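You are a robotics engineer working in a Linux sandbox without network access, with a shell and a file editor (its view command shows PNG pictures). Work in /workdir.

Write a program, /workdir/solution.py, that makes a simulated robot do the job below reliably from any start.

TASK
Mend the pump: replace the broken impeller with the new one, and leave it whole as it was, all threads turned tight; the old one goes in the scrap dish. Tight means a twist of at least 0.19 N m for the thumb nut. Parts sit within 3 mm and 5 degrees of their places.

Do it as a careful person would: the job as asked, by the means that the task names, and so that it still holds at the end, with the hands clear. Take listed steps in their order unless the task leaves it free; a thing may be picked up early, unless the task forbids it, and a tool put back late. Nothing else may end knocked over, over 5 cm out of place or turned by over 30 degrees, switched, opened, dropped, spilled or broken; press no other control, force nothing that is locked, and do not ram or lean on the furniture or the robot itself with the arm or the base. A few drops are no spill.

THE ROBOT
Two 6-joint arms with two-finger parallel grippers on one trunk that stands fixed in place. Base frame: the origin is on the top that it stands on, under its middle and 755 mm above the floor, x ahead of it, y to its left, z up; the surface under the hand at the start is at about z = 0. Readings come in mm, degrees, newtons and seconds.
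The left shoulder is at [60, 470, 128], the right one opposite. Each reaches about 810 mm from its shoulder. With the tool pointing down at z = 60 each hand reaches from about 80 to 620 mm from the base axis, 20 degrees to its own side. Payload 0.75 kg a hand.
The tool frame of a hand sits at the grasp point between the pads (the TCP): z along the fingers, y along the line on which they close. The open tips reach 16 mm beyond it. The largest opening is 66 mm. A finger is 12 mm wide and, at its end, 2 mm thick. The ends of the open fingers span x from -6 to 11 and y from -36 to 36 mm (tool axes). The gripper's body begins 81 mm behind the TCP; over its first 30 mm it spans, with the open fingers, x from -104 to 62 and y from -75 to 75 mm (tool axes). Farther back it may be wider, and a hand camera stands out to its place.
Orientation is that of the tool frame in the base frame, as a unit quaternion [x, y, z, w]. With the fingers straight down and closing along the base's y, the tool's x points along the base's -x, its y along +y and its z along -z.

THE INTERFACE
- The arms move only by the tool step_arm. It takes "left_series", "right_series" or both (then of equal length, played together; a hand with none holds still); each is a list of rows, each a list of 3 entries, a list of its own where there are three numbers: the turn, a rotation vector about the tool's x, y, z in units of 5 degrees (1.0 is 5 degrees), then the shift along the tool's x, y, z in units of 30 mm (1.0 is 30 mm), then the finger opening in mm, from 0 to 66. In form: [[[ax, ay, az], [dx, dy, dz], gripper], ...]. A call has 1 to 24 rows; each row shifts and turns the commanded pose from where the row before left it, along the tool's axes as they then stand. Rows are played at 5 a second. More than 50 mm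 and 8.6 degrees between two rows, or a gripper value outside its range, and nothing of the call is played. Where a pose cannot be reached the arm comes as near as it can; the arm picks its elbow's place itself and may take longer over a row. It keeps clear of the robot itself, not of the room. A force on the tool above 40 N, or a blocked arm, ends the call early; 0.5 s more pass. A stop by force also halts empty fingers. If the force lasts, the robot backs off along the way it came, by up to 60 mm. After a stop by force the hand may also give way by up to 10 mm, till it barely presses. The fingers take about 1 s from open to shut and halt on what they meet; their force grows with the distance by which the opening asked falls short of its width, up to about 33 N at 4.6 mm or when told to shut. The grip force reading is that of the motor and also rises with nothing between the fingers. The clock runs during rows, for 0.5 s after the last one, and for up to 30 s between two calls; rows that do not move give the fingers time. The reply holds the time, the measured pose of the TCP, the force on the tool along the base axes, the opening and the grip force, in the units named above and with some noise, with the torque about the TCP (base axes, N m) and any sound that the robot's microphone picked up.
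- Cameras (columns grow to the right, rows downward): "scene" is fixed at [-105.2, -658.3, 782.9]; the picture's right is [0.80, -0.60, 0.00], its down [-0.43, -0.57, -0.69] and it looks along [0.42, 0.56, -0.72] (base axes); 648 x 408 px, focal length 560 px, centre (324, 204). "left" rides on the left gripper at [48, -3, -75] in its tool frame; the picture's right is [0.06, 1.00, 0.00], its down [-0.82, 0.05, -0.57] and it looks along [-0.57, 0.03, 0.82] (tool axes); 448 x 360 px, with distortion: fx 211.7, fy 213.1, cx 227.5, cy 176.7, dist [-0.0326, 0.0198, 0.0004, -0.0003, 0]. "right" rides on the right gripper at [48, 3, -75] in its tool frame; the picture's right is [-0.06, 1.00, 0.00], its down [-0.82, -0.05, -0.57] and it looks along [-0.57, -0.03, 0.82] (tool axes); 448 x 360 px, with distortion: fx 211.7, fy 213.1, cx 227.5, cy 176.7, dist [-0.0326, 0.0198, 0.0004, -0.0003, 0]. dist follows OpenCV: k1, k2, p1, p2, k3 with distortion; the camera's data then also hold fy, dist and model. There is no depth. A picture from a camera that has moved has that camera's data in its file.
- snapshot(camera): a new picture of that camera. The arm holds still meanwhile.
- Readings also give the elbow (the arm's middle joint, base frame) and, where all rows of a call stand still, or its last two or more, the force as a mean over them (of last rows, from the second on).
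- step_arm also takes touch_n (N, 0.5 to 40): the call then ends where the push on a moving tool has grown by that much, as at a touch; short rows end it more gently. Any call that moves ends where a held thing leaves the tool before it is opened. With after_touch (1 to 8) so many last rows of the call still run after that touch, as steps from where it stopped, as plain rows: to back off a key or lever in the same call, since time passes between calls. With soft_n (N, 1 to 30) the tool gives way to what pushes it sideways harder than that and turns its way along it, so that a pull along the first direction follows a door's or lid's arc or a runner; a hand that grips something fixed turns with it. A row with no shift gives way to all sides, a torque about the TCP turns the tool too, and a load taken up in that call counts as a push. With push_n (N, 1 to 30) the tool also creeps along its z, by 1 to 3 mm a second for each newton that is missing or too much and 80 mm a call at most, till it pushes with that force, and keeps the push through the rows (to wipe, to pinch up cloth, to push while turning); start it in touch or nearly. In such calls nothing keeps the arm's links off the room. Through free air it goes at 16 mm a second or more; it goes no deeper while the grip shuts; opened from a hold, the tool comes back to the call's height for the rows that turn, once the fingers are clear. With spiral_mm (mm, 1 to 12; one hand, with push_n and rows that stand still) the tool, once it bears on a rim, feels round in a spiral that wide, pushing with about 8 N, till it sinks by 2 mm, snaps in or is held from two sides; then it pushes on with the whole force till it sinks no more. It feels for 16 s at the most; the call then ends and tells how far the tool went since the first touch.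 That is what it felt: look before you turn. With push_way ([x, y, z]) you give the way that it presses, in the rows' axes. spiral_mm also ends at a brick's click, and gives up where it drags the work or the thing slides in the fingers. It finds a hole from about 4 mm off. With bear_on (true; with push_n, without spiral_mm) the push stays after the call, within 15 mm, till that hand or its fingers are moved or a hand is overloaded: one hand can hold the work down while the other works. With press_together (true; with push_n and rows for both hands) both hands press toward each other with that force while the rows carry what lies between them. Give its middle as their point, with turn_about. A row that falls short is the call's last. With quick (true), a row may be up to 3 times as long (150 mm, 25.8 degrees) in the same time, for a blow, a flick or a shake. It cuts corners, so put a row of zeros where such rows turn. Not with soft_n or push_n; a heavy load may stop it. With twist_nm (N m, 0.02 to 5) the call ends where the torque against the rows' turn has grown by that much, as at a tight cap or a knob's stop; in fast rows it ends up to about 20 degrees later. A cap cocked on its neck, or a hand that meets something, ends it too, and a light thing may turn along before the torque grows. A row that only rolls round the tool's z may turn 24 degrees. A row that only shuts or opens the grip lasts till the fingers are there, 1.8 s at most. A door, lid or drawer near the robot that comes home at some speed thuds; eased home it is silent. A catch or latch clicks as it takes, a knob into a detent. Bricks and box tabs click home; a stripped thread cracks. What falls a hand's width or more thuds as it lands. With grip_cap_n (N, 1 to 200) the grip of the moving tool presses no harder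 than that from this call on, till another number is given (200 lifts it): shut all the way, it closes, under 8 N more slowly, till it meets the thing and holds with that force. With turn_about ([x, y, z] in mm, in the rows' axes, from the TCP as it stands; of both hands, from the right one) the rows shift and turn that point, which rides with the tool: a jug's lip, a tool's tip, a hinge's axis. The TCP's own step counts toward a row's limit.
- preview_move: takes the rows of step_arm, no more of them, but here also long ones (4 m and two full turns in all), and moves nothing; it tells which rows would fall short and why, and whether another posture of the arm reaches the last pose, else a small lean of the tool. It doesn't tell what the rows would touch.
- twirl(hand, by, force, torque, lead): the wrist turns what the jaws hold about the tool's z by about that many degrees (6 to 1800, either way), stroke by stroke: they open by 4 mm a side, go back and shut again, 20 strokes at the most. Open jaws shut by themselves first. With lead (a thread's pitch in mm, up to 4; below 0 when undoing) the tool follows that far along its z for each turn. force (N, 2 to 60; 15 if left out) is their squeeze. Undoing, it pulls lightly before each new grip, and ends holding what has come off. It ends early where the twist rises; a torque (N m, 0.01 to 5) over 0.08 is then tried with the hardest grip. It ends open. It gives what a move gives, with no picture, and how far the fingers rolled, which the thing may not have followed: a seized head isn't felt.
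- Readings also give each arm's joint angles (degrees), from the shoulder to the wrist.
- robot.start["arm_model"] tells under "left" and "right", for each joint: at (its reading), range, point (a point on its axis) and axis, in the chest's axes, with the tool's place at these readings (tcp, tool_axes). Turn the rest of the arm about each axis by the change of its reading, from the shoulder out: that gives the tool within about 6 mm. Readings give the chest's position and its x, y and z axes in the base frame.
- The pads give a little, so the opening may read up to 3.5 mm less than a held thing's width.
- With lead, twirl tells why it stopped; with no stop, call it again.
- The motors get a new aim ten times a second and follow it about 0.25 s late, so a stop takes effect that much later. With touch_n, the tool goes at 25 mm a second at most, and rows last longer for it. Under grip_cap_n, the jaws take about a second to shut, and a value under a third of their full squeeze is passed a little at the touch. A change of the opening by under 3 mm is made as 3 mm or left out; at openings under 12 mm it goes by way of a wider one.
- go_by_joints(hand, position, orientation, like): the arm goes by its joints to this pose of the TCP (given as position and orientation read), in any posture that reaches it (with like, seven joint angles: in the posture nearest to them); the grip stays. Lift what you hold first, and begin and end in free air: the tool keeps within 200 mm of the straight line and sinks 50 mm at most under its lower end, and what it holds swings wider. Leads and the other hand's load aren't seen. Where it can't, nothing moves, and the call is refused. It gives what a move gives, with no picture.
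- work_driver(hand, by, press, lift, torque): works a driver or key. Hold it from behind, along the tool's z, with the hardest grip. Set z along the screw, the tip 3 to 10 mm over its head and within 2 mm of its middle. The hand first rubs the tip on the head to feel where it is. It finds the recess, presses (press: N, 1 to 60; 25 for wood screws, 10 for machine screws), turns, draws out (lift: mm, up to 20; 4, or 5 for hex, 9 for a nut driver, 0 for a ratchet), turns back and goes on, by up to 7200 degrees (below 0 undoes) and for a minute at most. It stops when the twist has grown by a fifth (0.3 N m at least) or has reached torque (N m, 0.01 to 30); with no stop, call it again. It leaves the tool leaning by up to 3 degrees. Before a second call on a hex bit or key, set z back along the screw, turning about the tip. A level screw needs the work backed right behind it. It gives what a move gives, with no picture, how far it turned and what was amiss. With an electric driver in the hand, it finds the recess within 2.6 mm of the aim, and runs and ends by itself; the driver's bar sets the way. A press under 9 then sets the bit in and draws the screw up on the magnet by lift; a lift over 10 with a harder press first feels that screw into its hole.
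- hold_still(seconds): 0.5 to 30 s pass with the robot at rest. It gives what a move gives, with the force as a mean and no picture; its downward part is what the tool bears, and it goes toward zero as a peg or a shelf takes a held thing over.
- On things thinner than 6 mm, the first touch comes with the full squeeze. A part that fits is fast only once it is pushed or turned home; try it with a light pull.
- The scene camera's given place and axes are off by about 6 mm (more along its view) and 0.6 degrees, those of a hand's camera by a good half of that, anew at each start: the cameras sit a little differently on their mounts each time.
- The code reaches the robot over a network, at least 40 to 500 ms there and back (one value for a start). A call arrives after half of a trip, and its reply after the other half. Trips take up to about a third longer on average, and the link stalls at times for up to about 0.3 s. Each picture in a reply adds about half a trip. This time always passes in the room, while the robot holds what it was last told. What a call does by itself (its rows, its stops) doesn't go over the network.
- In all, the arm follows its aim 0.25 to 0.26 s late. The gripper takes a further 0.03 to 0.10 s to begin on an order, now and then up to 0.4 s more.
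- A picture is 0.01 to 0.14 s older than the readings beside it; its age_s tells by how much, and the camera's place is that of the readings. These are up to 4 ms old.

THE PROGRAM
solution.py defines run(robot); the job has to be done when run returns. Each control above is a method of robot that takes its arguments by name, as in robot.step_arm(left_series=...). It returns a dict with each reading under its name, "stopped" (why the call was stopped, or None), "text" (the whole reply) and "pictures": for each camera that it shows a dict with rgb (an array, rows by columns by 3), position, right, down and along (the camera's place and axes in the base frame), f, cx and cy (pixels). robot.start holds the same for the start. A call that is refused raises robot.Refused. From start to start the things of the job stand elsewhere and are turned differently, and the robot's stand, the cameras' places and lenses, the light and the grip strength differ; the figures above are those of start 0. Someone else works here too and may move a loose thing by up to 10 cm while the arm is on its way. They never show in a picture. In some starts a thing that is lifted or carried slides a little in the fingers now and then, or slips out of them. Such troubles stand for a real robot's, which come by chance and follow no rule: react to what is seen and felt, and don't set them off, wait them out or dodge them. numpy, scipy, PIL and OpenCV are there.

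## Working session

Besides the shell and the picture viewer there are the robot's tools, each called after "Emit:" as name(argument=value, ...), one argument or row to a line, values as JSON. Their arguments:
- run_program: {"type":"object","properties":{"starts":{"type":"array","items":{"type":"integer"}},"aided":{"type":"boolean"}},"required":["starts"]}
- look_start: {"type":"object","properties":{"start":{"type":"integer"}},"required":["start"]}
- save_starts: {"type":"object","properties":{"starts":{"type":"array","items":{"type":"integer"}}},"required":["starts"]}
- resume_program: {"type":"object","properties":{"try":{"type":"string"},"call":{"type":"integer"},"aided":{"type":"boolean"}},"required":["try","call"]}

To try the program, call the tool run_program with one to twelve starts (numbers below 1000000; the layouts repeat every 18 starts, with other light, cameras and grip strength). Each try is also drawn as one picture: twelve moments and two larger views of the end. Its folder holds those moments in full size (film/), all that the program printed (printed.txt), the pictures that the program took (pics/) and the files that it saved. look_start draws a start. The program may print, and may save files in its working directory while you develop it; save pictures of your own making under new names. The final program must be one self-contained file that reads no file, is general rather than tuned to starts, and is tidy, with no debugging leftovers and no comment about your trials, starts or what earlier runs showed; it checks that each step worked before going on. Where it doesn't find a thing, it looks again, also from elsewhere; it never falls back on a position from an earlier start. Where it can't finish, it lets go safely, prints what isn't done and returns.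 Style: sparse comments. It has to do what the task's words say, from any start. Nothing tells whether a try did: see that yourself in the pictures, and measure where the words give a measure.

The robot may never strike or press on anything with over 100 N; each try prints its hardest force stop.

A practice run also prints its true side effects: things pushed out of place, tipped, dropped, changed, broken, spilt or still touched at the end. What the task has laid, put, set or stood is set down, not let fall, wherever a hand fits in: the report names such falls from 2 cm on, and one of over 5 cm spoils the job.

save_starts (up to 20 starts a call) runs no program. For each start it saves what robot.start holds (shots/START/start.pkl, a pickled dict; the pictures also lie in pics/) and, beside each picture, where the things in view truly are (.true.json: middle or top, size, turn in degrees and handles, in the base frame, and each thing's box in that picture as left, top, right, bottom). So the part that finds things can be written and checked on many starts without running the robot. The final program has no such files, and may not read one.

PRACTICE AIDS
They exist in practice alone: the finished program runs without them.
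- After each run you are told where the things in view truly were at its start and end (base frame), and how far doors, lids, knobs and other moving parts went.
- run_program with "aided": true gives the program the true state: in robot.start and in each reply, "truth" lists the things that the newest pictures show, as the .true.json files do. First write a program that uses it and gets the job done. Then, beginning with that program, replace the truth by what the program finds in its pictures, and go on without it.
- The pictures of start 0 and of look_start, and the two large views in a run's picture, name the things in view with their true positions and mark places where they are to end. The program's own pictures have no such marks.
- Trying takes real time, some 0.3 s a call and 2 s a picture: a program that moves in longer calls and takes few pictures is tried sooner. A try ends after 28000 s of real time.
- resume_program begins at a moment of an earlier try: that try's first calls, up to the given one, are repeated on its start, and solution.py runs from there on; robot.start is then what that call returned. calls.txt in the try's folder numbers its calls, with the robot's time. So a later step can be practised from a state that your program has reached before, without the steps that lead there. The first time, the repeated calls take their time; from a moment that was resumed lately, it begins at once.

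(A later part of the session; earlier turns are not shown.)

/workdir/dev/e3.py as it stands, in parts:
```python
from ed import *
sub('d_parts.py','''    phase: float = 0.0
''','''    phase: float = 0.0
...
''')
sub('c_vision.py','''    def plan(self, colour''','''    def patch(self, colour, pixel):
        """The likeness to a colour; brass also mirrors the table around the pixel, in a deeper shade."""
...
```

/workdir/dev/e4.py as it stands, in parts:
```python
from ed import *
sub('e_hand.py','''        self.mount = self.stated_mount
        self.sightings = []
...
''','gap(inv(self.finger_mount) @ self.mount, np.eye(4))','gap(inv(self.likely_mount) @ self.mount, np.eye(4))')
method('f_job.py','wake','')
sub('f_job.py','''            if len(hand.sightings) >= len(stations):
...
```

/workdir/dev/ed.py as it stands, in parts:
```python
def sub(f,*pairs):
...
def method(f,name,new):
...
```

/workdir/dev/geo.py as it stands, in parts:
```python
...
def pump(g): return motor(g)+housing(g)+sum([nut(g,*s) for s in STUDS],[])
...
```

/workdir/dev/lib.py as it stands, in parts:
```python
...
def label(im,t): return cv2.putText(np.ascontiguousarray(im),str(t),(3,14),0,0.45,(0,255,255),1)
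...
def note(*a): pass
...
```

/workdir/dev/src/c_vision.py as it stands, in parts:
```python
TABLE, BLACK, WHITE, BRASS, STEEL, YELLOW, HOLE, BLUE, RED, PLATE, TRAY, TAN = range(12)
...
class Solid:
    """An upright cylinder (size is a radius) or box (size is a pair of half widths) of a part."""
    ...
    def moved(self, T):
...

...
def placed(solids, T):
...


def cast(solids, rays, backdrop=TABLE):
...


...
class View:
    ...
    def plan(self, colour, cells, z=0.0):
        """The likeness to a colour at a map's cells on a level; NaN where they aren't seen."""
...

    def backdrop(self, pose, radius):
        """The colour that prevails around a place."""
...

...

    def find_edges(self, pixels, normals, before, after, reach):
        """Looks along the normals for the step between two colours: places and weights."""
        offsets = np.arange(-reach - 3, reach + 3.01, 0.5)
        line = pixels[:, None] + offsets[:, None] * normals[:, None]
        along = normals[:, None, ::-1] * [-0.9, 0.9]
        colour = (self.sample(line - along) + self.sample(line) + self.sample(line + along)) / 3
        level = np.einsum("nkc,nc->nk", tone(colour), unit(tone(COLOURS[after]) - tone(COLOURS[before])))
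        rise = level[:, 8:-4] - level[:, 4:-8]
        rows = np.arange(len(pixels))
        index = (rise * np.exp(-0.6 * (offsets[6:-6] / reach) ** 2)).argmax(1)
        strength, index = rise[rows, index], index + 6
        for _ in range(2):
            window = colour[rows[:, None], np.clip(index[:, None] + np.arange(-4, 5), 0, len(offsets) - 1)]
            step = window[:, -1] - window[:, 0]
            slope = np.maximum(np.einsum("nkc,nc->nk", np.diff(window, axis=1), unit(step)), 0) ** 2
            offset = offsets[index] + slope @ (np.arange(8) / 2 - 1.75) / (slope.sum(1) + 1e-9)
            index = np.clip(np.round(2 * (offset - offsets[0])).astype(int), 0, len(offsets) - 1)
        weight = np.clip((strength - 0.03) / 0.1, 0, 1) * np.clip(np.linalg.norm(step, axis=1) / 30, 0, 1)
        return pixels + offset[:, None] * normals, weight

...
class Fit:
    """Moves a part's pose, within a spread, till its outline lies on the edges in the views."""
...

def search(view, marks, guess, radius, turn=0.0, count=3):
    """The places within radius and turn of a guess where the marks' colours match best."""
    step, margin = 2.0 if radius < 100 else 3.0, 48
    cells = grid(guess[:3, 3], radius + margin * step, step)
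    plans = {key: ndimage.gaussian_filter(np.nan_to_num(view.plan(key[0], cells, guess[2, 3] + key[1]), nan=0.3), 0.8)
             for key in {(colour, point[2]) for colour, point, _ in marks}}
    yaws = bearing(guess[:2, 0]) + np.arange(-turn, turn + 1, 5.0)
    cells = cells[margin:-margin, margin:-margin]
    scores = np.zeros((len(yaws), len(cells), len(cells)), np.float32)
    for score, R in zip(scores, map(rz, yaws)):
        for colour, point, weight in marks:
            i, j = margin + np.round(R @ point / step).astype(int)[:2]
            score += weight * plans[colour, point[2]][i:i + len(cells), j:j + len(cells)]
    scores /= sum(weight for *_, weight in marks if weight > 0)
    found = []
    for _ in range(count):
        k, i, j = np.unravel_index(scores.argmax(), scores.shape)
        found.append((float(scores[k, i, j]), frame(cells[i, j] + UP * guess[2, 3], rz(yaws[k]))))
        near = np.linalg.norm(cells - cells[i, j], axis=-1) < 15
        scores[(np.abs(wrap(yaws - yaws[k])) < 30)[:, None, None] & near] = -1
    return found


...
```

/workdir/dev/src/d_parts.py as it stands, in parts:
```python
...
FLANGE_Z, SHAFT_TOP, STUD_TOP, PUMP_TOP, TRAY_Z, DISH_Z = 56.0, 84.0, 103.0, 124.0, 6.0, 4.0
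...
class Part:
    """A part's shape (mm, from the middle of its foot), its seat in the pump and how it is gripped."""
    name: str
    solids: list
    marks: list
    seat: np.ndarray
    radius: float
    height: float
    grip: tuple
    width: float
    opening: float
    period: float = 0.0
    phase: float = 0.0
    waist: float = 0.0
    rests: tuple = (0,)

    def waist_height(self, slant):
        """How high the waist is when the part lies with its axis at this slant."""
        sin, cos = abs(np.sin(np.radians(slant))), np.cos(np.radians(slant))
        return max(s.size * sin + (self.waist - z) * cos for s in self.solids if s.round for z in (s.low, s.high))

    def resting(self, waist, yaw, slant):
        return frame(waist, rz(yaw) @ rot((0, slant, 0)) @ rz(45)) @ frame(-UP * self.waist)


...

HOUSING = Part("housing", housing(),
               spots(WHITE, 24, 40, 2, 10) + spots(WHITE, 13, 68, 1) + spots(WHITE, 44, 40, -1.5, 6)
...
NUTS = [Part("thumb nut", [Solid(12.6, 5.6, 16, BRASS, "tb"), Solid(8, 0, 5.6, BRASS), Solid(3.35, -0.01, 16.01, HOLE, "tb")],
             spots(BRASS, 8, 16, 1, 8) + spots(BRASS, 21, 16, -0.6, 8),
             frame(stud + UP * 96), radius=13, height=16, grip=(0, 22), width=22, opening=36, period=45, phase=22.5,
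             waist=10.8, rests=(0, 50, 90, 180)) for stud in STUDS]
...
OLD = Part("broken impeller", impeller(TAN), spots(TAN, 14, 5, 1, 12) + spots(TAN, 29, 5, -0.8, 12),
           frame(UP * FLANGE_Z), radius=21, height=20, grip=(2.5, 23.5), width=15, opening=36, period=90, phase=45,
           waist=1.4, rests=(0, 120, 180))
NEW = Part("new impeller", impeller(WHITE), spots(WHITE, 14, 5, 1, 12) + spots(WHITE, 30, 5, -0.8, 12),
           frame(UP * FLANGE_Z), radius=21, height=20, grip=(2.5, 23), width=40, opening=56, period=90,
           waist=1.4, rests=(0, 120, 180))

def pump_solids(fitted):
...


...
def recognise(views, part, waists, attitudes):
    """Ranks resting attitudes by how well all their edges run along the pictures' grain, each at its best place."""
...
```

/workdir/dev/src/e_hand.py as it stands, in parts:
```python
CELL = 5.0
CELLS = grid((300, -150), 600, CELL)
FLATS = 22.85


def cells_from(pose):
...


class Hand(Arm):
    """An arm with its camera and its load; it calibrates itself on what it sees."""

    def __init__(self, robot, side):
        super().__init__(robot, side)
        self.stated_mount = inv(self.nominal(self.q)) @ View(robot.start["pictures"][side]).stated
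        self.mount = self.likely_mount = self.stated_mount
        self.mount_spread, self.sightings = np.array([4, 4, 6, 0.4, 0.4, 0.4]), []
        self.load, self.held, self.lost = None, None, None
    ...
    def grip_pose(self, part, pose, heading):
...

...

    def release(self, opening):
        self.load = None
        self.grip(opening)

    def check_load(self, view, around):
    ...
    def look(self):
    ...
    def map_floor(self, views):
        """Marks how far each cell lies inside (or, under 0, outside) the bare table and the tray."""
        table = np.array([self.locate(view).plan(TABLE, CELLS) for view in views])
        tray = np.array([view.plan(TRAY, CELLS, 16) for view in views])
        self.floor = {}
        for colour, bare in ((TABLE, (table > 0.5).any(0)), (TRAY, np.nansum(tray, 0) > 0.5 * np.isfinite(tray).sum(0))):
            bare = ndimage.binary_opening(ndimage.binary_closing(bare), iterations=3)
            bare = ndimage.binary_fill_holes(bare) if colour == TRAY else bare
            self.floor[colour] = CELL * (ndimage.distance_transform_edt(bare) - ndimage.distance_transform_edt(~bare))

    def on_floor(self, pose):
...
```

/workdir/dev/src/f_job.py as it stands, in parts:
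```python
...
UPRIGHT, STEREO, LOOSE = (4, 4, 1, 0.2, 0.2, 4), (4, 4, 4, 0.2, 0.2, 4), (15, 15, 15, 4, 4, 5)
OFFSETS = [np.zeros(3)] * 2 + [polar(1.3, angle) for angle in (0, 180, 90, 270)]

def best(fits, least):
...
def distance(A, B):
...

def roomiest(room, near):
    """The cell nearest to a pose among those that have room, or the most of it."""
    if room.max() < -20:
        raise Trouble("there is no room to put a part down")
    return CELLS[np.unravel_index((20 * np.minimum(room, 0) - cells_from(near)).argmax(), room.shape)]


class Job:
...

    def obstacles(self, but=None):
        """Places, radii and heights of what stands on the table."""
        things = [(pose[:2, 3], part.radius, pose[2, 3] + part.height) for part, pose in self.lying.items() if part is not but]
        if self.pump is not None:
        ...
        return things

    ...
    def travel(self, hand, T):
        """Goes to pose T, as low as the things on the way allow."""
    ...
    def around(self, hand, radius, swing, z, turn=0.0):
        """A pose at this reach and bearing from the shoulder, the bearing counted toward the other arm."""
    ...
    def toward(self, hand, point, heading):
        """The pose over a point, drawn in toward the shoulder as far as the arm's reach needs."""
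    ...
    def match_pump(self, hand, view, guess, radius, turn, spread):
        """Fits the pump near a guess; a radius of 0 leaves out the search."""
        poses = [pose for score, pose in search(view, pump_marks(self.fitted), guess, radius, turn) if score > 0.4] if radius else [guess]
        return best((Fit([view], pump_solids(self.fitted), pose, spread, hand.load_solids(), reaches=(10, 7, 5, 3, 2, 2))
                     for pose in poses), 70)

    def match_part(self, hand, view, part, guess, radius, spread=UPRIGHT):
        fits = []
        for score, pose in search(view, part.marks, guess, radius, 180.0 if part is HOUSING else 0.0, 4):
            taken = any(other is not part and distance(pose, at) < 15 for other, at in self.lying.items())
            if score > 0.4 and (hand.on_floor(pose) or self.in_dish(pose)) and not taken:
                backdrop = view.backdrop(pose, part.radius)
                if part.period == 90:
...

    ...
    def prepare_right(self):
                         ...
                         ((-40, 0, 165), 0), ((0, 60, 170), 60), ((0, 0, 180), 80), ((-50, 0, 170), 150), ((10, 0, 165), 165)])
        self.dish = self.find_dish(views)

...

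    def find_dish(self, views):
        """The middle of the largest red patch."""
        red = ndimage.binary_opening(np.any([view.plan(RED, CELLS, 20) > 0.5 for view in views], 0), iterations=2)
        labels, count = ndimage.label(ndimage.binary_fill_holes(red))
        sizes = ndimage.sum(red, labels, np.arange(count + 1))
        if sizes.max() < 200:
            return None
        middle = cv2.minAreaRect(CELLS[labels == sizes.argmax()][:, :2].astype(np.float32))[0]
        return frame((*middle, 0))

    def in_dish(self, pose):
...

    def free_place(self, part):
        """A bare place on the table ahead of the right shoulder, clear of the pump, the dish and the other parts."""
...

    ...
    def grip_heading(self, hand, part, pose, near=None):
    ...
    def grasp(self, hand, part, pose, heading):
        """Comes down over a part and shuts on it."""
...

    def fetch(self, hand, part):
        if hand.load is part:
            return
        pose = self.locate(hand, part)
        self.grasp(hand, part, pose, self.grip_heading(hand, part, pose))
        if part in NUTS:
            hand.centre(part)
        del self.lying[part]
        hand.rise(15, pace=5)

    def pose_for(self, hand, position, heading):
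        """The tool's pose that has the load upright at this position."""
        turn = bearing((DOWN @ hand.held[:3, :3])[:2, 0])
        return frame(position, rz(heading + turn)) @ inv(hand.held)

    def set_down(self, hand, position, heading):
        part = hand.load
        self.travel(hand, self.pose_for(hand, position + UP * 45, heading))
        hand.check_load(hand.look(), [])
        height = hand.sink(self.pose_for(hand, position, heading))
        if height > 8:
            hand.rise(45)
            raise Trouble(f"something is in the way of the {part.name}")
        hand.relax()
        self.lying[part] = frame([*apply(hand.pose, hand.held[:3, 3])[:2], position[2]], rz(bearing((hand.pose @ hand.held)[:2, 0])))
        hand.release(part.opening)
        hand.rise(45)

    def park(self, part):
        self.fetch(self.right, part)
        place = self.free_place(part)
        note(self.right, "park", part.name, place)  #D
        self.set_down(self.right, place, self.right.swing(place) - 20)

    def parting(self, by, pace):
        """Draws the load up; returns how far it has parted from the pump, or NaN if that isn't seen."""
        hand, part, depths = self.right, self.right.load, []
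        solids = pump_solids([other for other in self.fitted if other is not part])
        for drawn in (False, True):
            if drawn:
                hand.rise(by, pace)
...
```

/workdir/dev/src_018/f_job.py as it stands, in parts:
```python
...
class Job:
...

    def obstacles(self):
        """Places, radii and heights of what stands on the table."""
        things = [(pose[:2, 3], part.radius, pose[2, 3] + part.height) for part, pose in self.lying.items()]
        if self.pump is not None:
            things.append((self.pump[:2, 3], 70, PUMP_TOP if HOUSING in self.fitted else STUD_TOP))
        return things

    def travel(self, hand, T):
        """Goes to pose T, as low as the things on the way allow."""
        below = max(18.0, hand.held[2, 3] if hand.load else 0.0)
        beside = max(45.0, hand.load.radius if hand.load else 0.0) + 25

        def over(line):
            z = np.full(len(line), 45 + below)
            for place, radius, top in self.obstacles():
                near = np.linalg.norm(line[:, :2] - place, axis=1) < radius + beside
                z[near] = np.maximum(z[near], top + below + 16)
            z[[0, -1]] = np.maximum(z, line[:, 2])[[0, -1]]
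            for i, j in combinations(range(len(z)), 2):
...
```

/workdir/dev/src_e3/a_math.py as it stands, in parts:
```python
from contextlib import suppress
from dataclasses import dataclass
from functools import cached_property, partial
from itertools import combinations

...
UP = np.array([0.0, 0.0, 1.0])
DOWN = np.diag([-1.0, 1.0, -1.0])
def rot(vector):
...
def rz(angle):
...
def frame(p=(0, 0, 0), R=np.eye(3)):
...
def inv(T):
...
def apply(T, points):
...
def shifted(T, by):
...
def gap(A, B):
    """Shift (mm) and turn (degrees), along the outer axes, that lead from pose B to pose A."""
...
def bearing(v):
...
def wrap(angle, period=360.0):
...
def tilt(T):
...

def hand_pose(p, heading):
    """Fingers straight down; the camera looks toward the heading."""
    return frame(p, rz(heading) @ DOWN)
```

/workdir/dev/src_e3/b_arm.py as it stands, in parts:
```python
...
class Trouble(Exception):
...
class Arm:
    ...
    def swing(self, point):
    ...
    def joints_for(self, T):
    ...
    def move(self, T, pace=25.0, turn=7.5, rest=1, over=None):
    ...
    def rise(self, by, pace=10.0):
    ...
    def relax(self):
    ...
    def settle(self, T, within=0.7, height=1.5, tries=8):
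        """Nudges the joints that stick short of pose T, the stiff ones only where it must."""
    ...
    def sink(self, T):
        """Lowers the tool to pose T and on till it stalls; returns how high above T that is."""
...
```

View /workdir/pics/a.png

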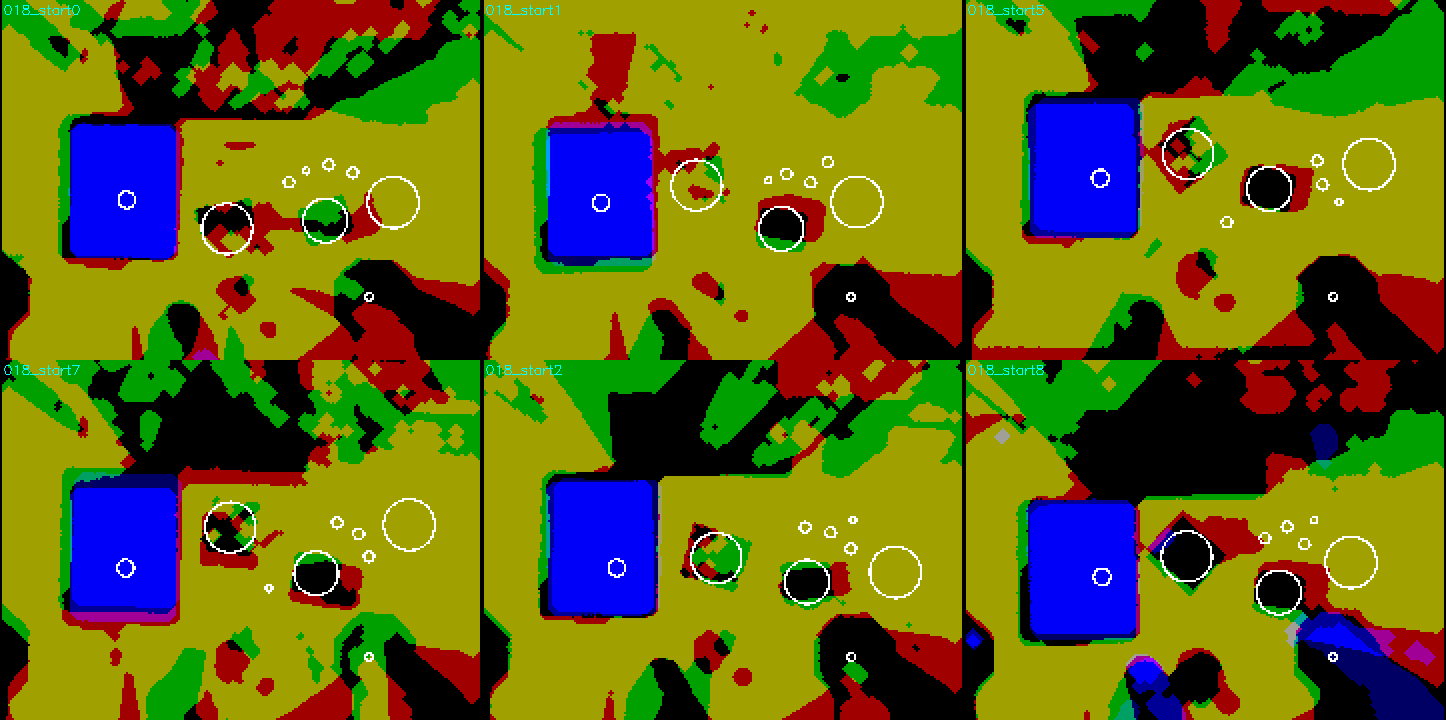

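View /workdir/start0/pics/000_scene.png

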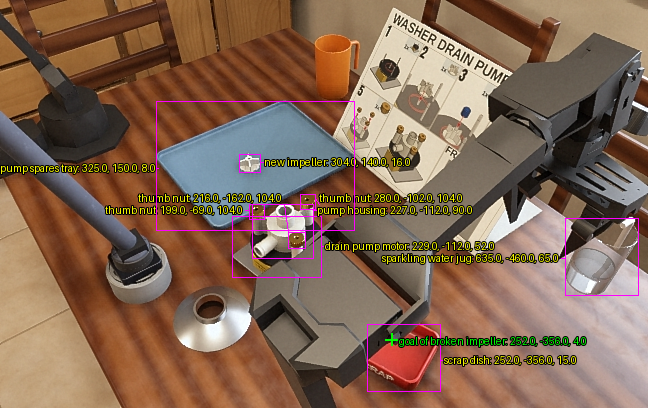

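```bash
cd /workdir/dev && cat > e5.py <<'E'
from ed import *
# ---- maths / vision
sub('a_math.py','from contextlib import suppress\n','from contextlib import suppress\nfrom copy import copy\n','import combinations','import combinations, product',
'''def hand_pose(p, heading):
    """Fingers straight down; the camera looks toward the heading."""
    return frame(p, rz(heading) @ DOWN)''','''def hand_pose(p, heading, lean=0.0):
    """Fingers down, the wrist leaning toward the heading that the camera looks to."""
    return frame(p, rz(heading) @ rot((0, lean, 0)) @ DOWN)''')
sub('c_vision.py','''    def find_edges(self''','''    def behind(self, solids, level):
        """This view without the pixels in which the solids stand out above a level."""
        view, rays = copy(self), self.rays(np.indices(self.size).T.reshape(-1, 2))
        depth = cast(placed(solids, inv(self.pose)), rays)[0]
        covered = (depth < 1e5) & (apply(self.pose, rays * depth[:, None])[:, 2] > level)
        view.hidden = self.hidden | ndimage.binary_dilation(covered.reshape(self.hidden.shape), iterations=3)
        return view

    def find_edges(self''',
'def search(view, marks','def search(views, marks',
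'''    plans = {key: ndimage.gaussian_filter(np.nan_to_num(view.plan(key[0], cells, guess[2, 3] + key[1]), nan=0.3), 0.8)
             for key in {(colour, point[2]) for colour, point, _ in marks}}
''','''    plans = {}
    for colour, z in {(colour, point[2]) for colour, point, _ in marks}:
        seen = np.array([view.plan(colour, cells, guess[2, 3] + z) for view in views])
        plans[colour, z] = ndimage.gaussian_filter((np.nansum(seen, 0) + 0.003) / (np.isfinite(seen).sum(0) + 0.01), 0.8)
''')
# ---- parts
sub('d_parts.py','''    rests: tuple = (0,)
''','''    rests: tuple = (0,)
    steady: float = 25.0

    def attitudes(self):
        """The bearings and slants of its axis at which it can come to rest."""
        upright = range(0, 90, 10) if self.period == 90 else [0]
        return [(yaw, slant) for slant in self.rests for yaw in (range(0, 360, 15) if slant % 180 else upright)]
''','''width=15, opening=36, period=90, phase=45,
           waist=1.4, rests=(0, 120, 180))''','''width=15, opening=36, period=90, phase=45,
           waist=1.4, rests=(0, 112, 129, 180), steady=45)''','''width=40, opening=56, period=90,
           waist=1.4, rests=(0, 120, 180))''','''width=40, opening=56, period=90,
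           waist=1.4, rests=(0, 112, 180), steady=45)''',
'''HOUSING = Part(''','''DISH = [Solid((65, 5), 0, 30, RED, at=frame((0, y, 0))) for y in (-45, 45)]
DISH += [Solid((5, 50), 0, 30, RED, at=frame((x, 0, 0))) for x in (-60, 60)]

HOUSING = Part(''')
# ---- hand
sub('e_hand.py','''FLATS = 22.85
''','''FLATS, PINCH = 22.85, np.array([3.5, 0.0, 12.0])
''','''class Hand(Arm):''','''def largest_patch(mask):
    labels, count = ndimage.label(ndimage.binary_fill_holes(mask))
    return (labels == ndimage.sum(mask, labels, np.arange(count + 1)).argmax()) & (labels > 0)


@cache
def envelope(opening):
    """Points on the outside of the fingers and the gripper's body, in the tool's frame."""
    box = np.mgrid[-108:67:6, -78:79:6, -186:-77:12].reshape(3, -1).T
    points = [box[(box[:, 2] == -78) | (np.abs(box[:, 0] + 21) == 87) | (np.abs(box[:, 1]) == 78)]]
    for z in range(17, -80, -6):
        back, front, thick = (np.interp(z, (-81, -30, 17), sizes) for sizes in ((-40, -19, -2), (30, 18, 9), (42, 23, 3)))
        points.append(list(product(np.linspace(back, front, 5), np.outer((-1, 1), opening / 2 + np.linspace(0, thick, 4)).flat, [z])))
    return np.vstack(points)


def clash(T, opening, relief):
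    """How deep the hand at this pose dips into a map of heights."""
    points = apply(T, envelope(opening))
    heights = ndimage.map_coordinates(relief, ((points - CELLS[0, 0])[:, :2] / CELL).T, order=1, mode="nearest")
    return max(0.0, (heights - points[:, 2]).max())


def pinch_pose(point, heading, lean):
    return hand_pose(point, heading, lean) @ frame(-PINCH)


def drawn_back(T):
    return shifted(T @ frame(-UP * 45), UP * 10)


class Hand(Arm):''',
'''            bare = ndimage.binary_fill_holes(bare) if colour == TRAY else bare
''','''            bare = largest_patch(bare & (CELLS[..., 0] > 100)) if colour == TRAY else bare
''','''    def release(self, opening):
        self.load = None
''','''    def release(self, opening):
        self.load = None
        self.relax()
''')
sub('a_math.py','import cached_property','import cache, cached_property')
# ---- job
sub('f_job.py','''OFFSETS = [''','''LEANS, ALOFT = (-50, -40, -30, -15, 0, 15, 28, 38), 180.0
NEARBY = np.mgrid[-11:12, -11:12, -2:9].reshape(3, -1).T
OFFSETS = [''',
'''def roomiest(''','''def aloft(T):
    return shifted(T, UP * max(ALOFT - T[2, 3], 0))


def laying(part, held):
    """The most upright rest that a load can be brought to, how nearly, and the lean that does it."""
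    ways = [(rest, abs(tilt(hand_pose(UP, 0, lean) @ held) - rest), lean) for rest in part.rests for lean in range(LEANS[0], LEANS[-1] + 1, 2)]
    return min(ways, key=lambda way: (way[1] > (25 if way[0] else part.steady), way))


def roomiest(''','search(view, pump_marks','search([view], pump_marks','search(view, part.marks','search([view], part.marks')
method('f_job.py','obstacles','''    def obstacles(self):
        """Places, radii and heights of what stands on the table."""
        things = [(pose[:2, 3], part.radius, pose[2, 3] + part.height) for part, pose in self.lying.items()]
        if self.pump is not None:
            things.append((self.pump[:2, 3], 70, PUMP_TOP if HOUSING in self.fitted else STUD_TOP))
        return things

    def known_solids(self, but):
        solids = placed(pump_solids(self.fitted), self.pump) + ([] if self.dish is None else placed(DISH, self.dish))
        return solids + [solid.moved(pose) for part, pose in self.lying.items() if part is not but for solid in part.solids]

    def relief(self, hand, but, place):
        """The heights on the map's cells; outside the strip that the work lies in, they are taken to rise steeply."""
        x, tray, eye = CELLS[..., 0], hand.floor[TRAY], UP * 1e5
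        outside = np.maximum(x - np.max(x[tray > 0] + 10, initial=place[0] + 25), min(140, place[0] - 25) - x)
        depth = cast(placed(self.known_solids(but), frame(-eye)), CELLS.reshape(-1, 3) - eye)[0].reshape(x.shape)
        return np.max([np.clip(1.4 * outside, 0, 200), 16 * (np.abs(tray) < 8), eye[2] * (1 - depth)], 0)
''')
method('f_job.py','above','''    def look_around(self, hand, point, headings, relief):
        """Takes pictures from over a point, or from as much higher as the turning hand needs."""
        hand.opening, views = 66, []
        for heading in headings:
            T = self.toward(hand, point, heading)
            lift = max(clash(T @ frame(R=rz(angle)), 66, relief + 12) for angle in range(0, 360, 20))
            self.travel(hand, self.toward(hand, point + UP * lift, heading))
            views.append(hand.look())
        return views
''')
method('f_job.py','find_dish','''    def find_dish(self, views):
        """The pose of the largest red patch, with x along its length."""
        red = largest_patch(ndimage.binary_opening(np.any([view.plan(RED, CELLS, 20) > 0.5 for view in views], 0), iterations=2))
        if red.sum() < 200:
            return None
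        middle, (length, breadth), yaw = cv2.minAreaRect(CELLS[red][:, :2].astype(np.float32))
        return frame((*middle, 0), rz(yaw + 90 * (breadth > length)))
''')
method('f_job.py','free_place','''    def room(self, hand, part):
        """How much room each cell ahead of the shoulder leaves to the pump, the dish, the other parts and the bare table's edge."""
        size, reach = max(part.radius, 25), cells_from(frame(hand.shoulder))
        room = [hand.floor[TABLE] - 25 - size, cells_from(self.pump) - 195, reach - 235, 345 - reach, CELLS[..., 0] - 240]
        room += [cells_from(pose) - (62 if HOUSING not in (part, other) else 125) for other, pose in self.lying.items() if other is not part]
        if self.dish is not None:
            room.append(cells_from(self.dish) - 110 - size)
        return np.min(room, 0)

    def free_place(self, part):
        return roomiest(self.room(self.right, part), self.pump)
''')
method('f_job.py','locate','''    def examine(self, hand, part, guess):
        """The pose in which a loose part lies near a guess, or None if it isn't there."""
        point, heading = guess[:3, 3] + UP * (part.height + 55), self.grip_heading(hand, part, guess)
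        relief, aside = self.relief(hand, part, point), 110 if wrap(heading - hand.swing(point)) < 0 else -110
        views = self.look_around(hand, point, (heading + aside, heading), relief)
        if part is HOUSING:
            fit = best(filter(None, (self.match_part(hand, view, part, guess, 30) for view in views)), 0)
            pose = fit and fit.pose
        else:
            match, near = search(views, part.marks, guess, 30, count=1)[0]
            ranked = recognise(views, part, near[:3, 3] + NEARBY, part.attitudes())
            note(hand, "recognised", part.name, match, gap(near, guess)[:2], rank(ranked), things(hand, (part.name[-5:],)))  #D
            if match > 0.12 and ranked[0][0] < max(score + 5 for score, _, slant, _ in ranked if slant):
                views += self.look_around(hand, point, [heading - aside], relief)
                ranked = recognise(views, part, near[:3, 3] + NEARBY, part.attitudes())
                note(hand, "recognised", rank(ranked))  #D
            score, yaw, slant, waist = ranked[0]
            pose = part.resting(waist, yaw, slant) if match > 0.12 and score > 14 else None
        if pose is None or tilt(pose) > 20:
            return pose
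        fit = Fit(views, part.solids, pose, STEREO, backdrop=views[0].backdrop(pose, part.radius), reaches=(5, 3, 2, 2))
        note(hand, "found", part.name, round(fit.count), round(fit.score, 2), gap(fit.pose, pose)[[0, 1, 2, 5]], fit.pose[:3, 3])  #D
        return fit.pose if fit.score > 0.5 else pose

    def sweep(self, hand, part):
        """Where a loose part may be: where it was last, then where its colour shows on the table or on the pump."""
        last, known = self.lying[part], self.known_solids(part)
        yield last
        for centre in (last[:3, 3] * [1, 1, 0], self.around(hand, 330, 15, 0)[:3, 3]):
            views = self.look_around(hand, centre + UP * 200, hand.swing(centre) + np.array([-120, 0, 120]), self.relief(hand, part, centre))
            found = []
            for guess, radius in [(frame(centre), 290)] + [(shifted(self.pump, UP * z), 60) for z in (FLANGE_Z, 76, 96)]:
                shown = [view.behind(known, guess[2, 3] + part.height) for view in views]
                found += search(shown, part.marks, guess, radius, 180.0 if part is HOUSING else 0.0, 5)
            found = [(match - distance(pose, last) / 1500, pose) for match, pose in found if match > 0.2 and self.may_lie(hand, part, pose)]
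            note(hand, "sweep", [(round(match, 2), pose[:3, 3].round()) for match, pose in sorted(found, key=lambda entry: -entry[0])[:5]])  #D
            yield from (pose for _, pose in sorted(found, key=lambda entry: -entry[0])[:4])

    def may_lie(self, hand, part, pose):
        taken = any(other is not part and distance(pose, at) < 15 for other, at in self.lying.items())
        return not taken and (hand.on_floor(pose) or self.in_dish(pose) or distance(pose, self.pump) < 110)

    def locate(self, hand, part):
        for guess in self.sweep(hand, part):
            pose = self.examine(hand, part, guess)
            if pose is not None and self.may_lie(hand, part, pose):
                self.lying[part] = pose
                return pose
        raise Trouble(f"the {part.name} can't be found")
''')
sub('f_job.py','''            taken = any(other is not part and distance(pose, at) < 15 for other, at in self.lying.items())
            if score > 0.4 and (hand.on_floor(pose) or self.in_dish(pose)) and not taken:
''','''            if score > 0.4:
''')
method('f_job.py','fetch','''    def fetch(self, hand, part):
        """Takes a loose part up; one that has fallen over or is hemmed in is first set upright in the open."""
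        for _ in range(6):
            if hand.load is part and tilt(frame(R=DOWN) @ hand.held) < 10:
                return
            if hand.load:
                self.lay(hand)
            pose = self.locate(hand, part)
            relief, heading = self.relief(hand, part, pose[:3, 3]), self.grip_heading(hand, part, pose)
            turns = (0, 180) if part is HOUSING else (0, 90, -90, 180) if part.period == 90 else (0, 45, -45, 90, -90, 135, -135, 180)
            grips = [(heading + turn, hand.grip_pose(part, pose, heading + turn)) for turn in turns]
            clear = [heading for heading, T in grips if clash(T, part.opening, relief) < 4 and hand.joints_for(T) is not None]
            if part is HOUSING or tilt(pose) < 20 and clear:
                self.grasp(hand, part, pose, (clear or [heading])[0])
                if part in NUTS and len(clear) == len(turns):
                    hand.centre(part)
                elif part in NUTS:
                    del self.lying[part]
                    hand.rise(30, pace=5)
                    self.lay(hand)
                    continue
                del self.lying[part]
                hand.rise(15, pace=5)
            else:
                self.pinch(hand, part, pose, relief)
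        raise Trouble(f"the {part.name} can't be set upright")

    def swoop(self, hand, T):
        """Goes to a leaning pose; the hand turns high above everything."""
        hand.move(aloft(hand.pose), pace=15)
        self.travel(hand, aloft(T))
        hand.move(T, pace=15)

    def pinch(self, hand, part, pose, relief):
        """Takes a part by its waist, leaning so that it can then be turned as far upright as may be."""
        waist, slant, opening = apply(pose, UP * part.waist), tilt(pose), 2 * part.radius + 14
        raised, yaw = UP * max(8.5 - part.waist_height(slant), 0), bearing(pose[:2, 2] if 20 < slant < 160 else pose[:2, 0])
        plans = []
        for turn, lean in product(range(0, 360, 180 if 20 < slant < 160 else 90 if part.period == 90 else 15), LEANS):
            T = pinch_pose(waist + raised, yaw + turn, lean)
            depth = max(clash(T, opening, relief), clash(drawn_back(T), 66, relief))
            rest, miss, _ = laying(part, inv(T) @ pose)
            if depth < 8 and all(hand.joints_for(at) is not None for at in (T, drawn_back(T), aloft(drawn_back(T)))):
                plans.append((12 * depth + rest + miss / 4 + abs(lean) / 20 + np.abs(hand.joints_for(T)[3:] - [0, 60, 0]).max() / 30, T, turn, lean))
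        if not plans:
            raise Trouble(f"the {part.name} lies where the hand can't get at it")
        cost, T, turn, lean = min(plans, key=lambda plan: plan[0])
        note(hand, "pinch", part.name, slant, waist, "heading", wrap(yaw + turn), "lean", lean, "cost", cost)  #D
        hand.opening, views = 66, []
        self.swoop(hand, drawn_back(T))
        for aside in (-18, 18):
            hand.move(shifted(drawn_back(T), aside * T[:3, 1]), pace=8)
            views.append(hand.look())
        rough = waist - UP * part.waist_height(slant) + np.mgrid[-8:8.1:0.7, -8:8.1:0.7, -4:4.1:0.7].reshape(3, -1).T
        score, *_, seen = recognise(views, part, rough, [(bearing(pose[:2, 2]) if 20 < slant < 160 else part.turn_of(pose), slant)])[0]
        note(hand, "seen", score, seen - waist)  #D
        T, pose = (shifted(at, (seen - waist) * (score > 8)) for at in (T, pose))
        hand.opening = opening
        hand.move(T @ frame(-UP * 25), pace=8)
        hand.settle(T @ frame(-UP * 25), 1.5, 3.0)
        hand.move(T, pace=4)
        hand.settle(T, 1.0, 1.2)
        note(hand, "at", gap(hand.pose, T))  #D
        taken = hand.shut_on(part, pose, NEW.width if part is OLD else part.width)
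        if taken:
            del self.lying[part]
        hand.rise(20, pace=5)
        hand.move(aloft(hand.pose), pace=15)
        if not taken:
            raise Trouble(f"the {part.name} couldn't be gripped")
        self.lay(hand)

    def lay(self, hand):
        """Sets the load down as upright as the wrist can turn it, where the hand has room to lean both ways."""
        part, plans = hand.load, []
        rest, miss, lean = laying(part, hand.held)
        room, opening = self.room(hand, part), 2 * part.radius + 14
        relief = self.relief(hand, part, self.pump[:3, 3]) + 0.0
        places = [roomiest(room, self.around(hand, 300, swing, 0)) for swing in range(-45, 50, 15)]
        for place, heading in product(places, range(0, 360, 20)):
            poses = [pinch_pose(place + UP * 9, heading, each) for each in ((lean, LEANS[0], LEANS[-1]) if rest else [lean])]
            poses += [drawn_back(T) for T in poses]
            depth = max(clash(T, opening, ndimage.grey_dilation(relief, 5)) for T in poses)
            plans.append((12 * depth + distance(poses[0], hand.pose) / 30, place, heading, poses))
        for _, place, heading, poses in sorted(plans, key=lambda plan: plan[0]):
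            if all(hand.joints_for(at) is not None for T in poses for at in (T, aloft(T))):
                break
        T = hand_pose(np.zeros(3), heading, lean)
        T = shifted(T, place + UP * part.waist_height(tilt(T @ hand.held)) - apply(T @ hand.held, UP * part.waist))
        note(hand, "lay", part.name, rest, miss, "lean", lean, "heading", heading, place, _)  #D
        self.swoop(hand, shifted(T, UP * 20))
        hand.sink(T)
        self.lying[part] = frame(place)
        hand.release(opening)
        hand.move(drawn_back(hand.pose), pace=8)
        hand.move(aloft(hand.pose), pace=15)
''')
E
echo
```

```text
(no output)
```

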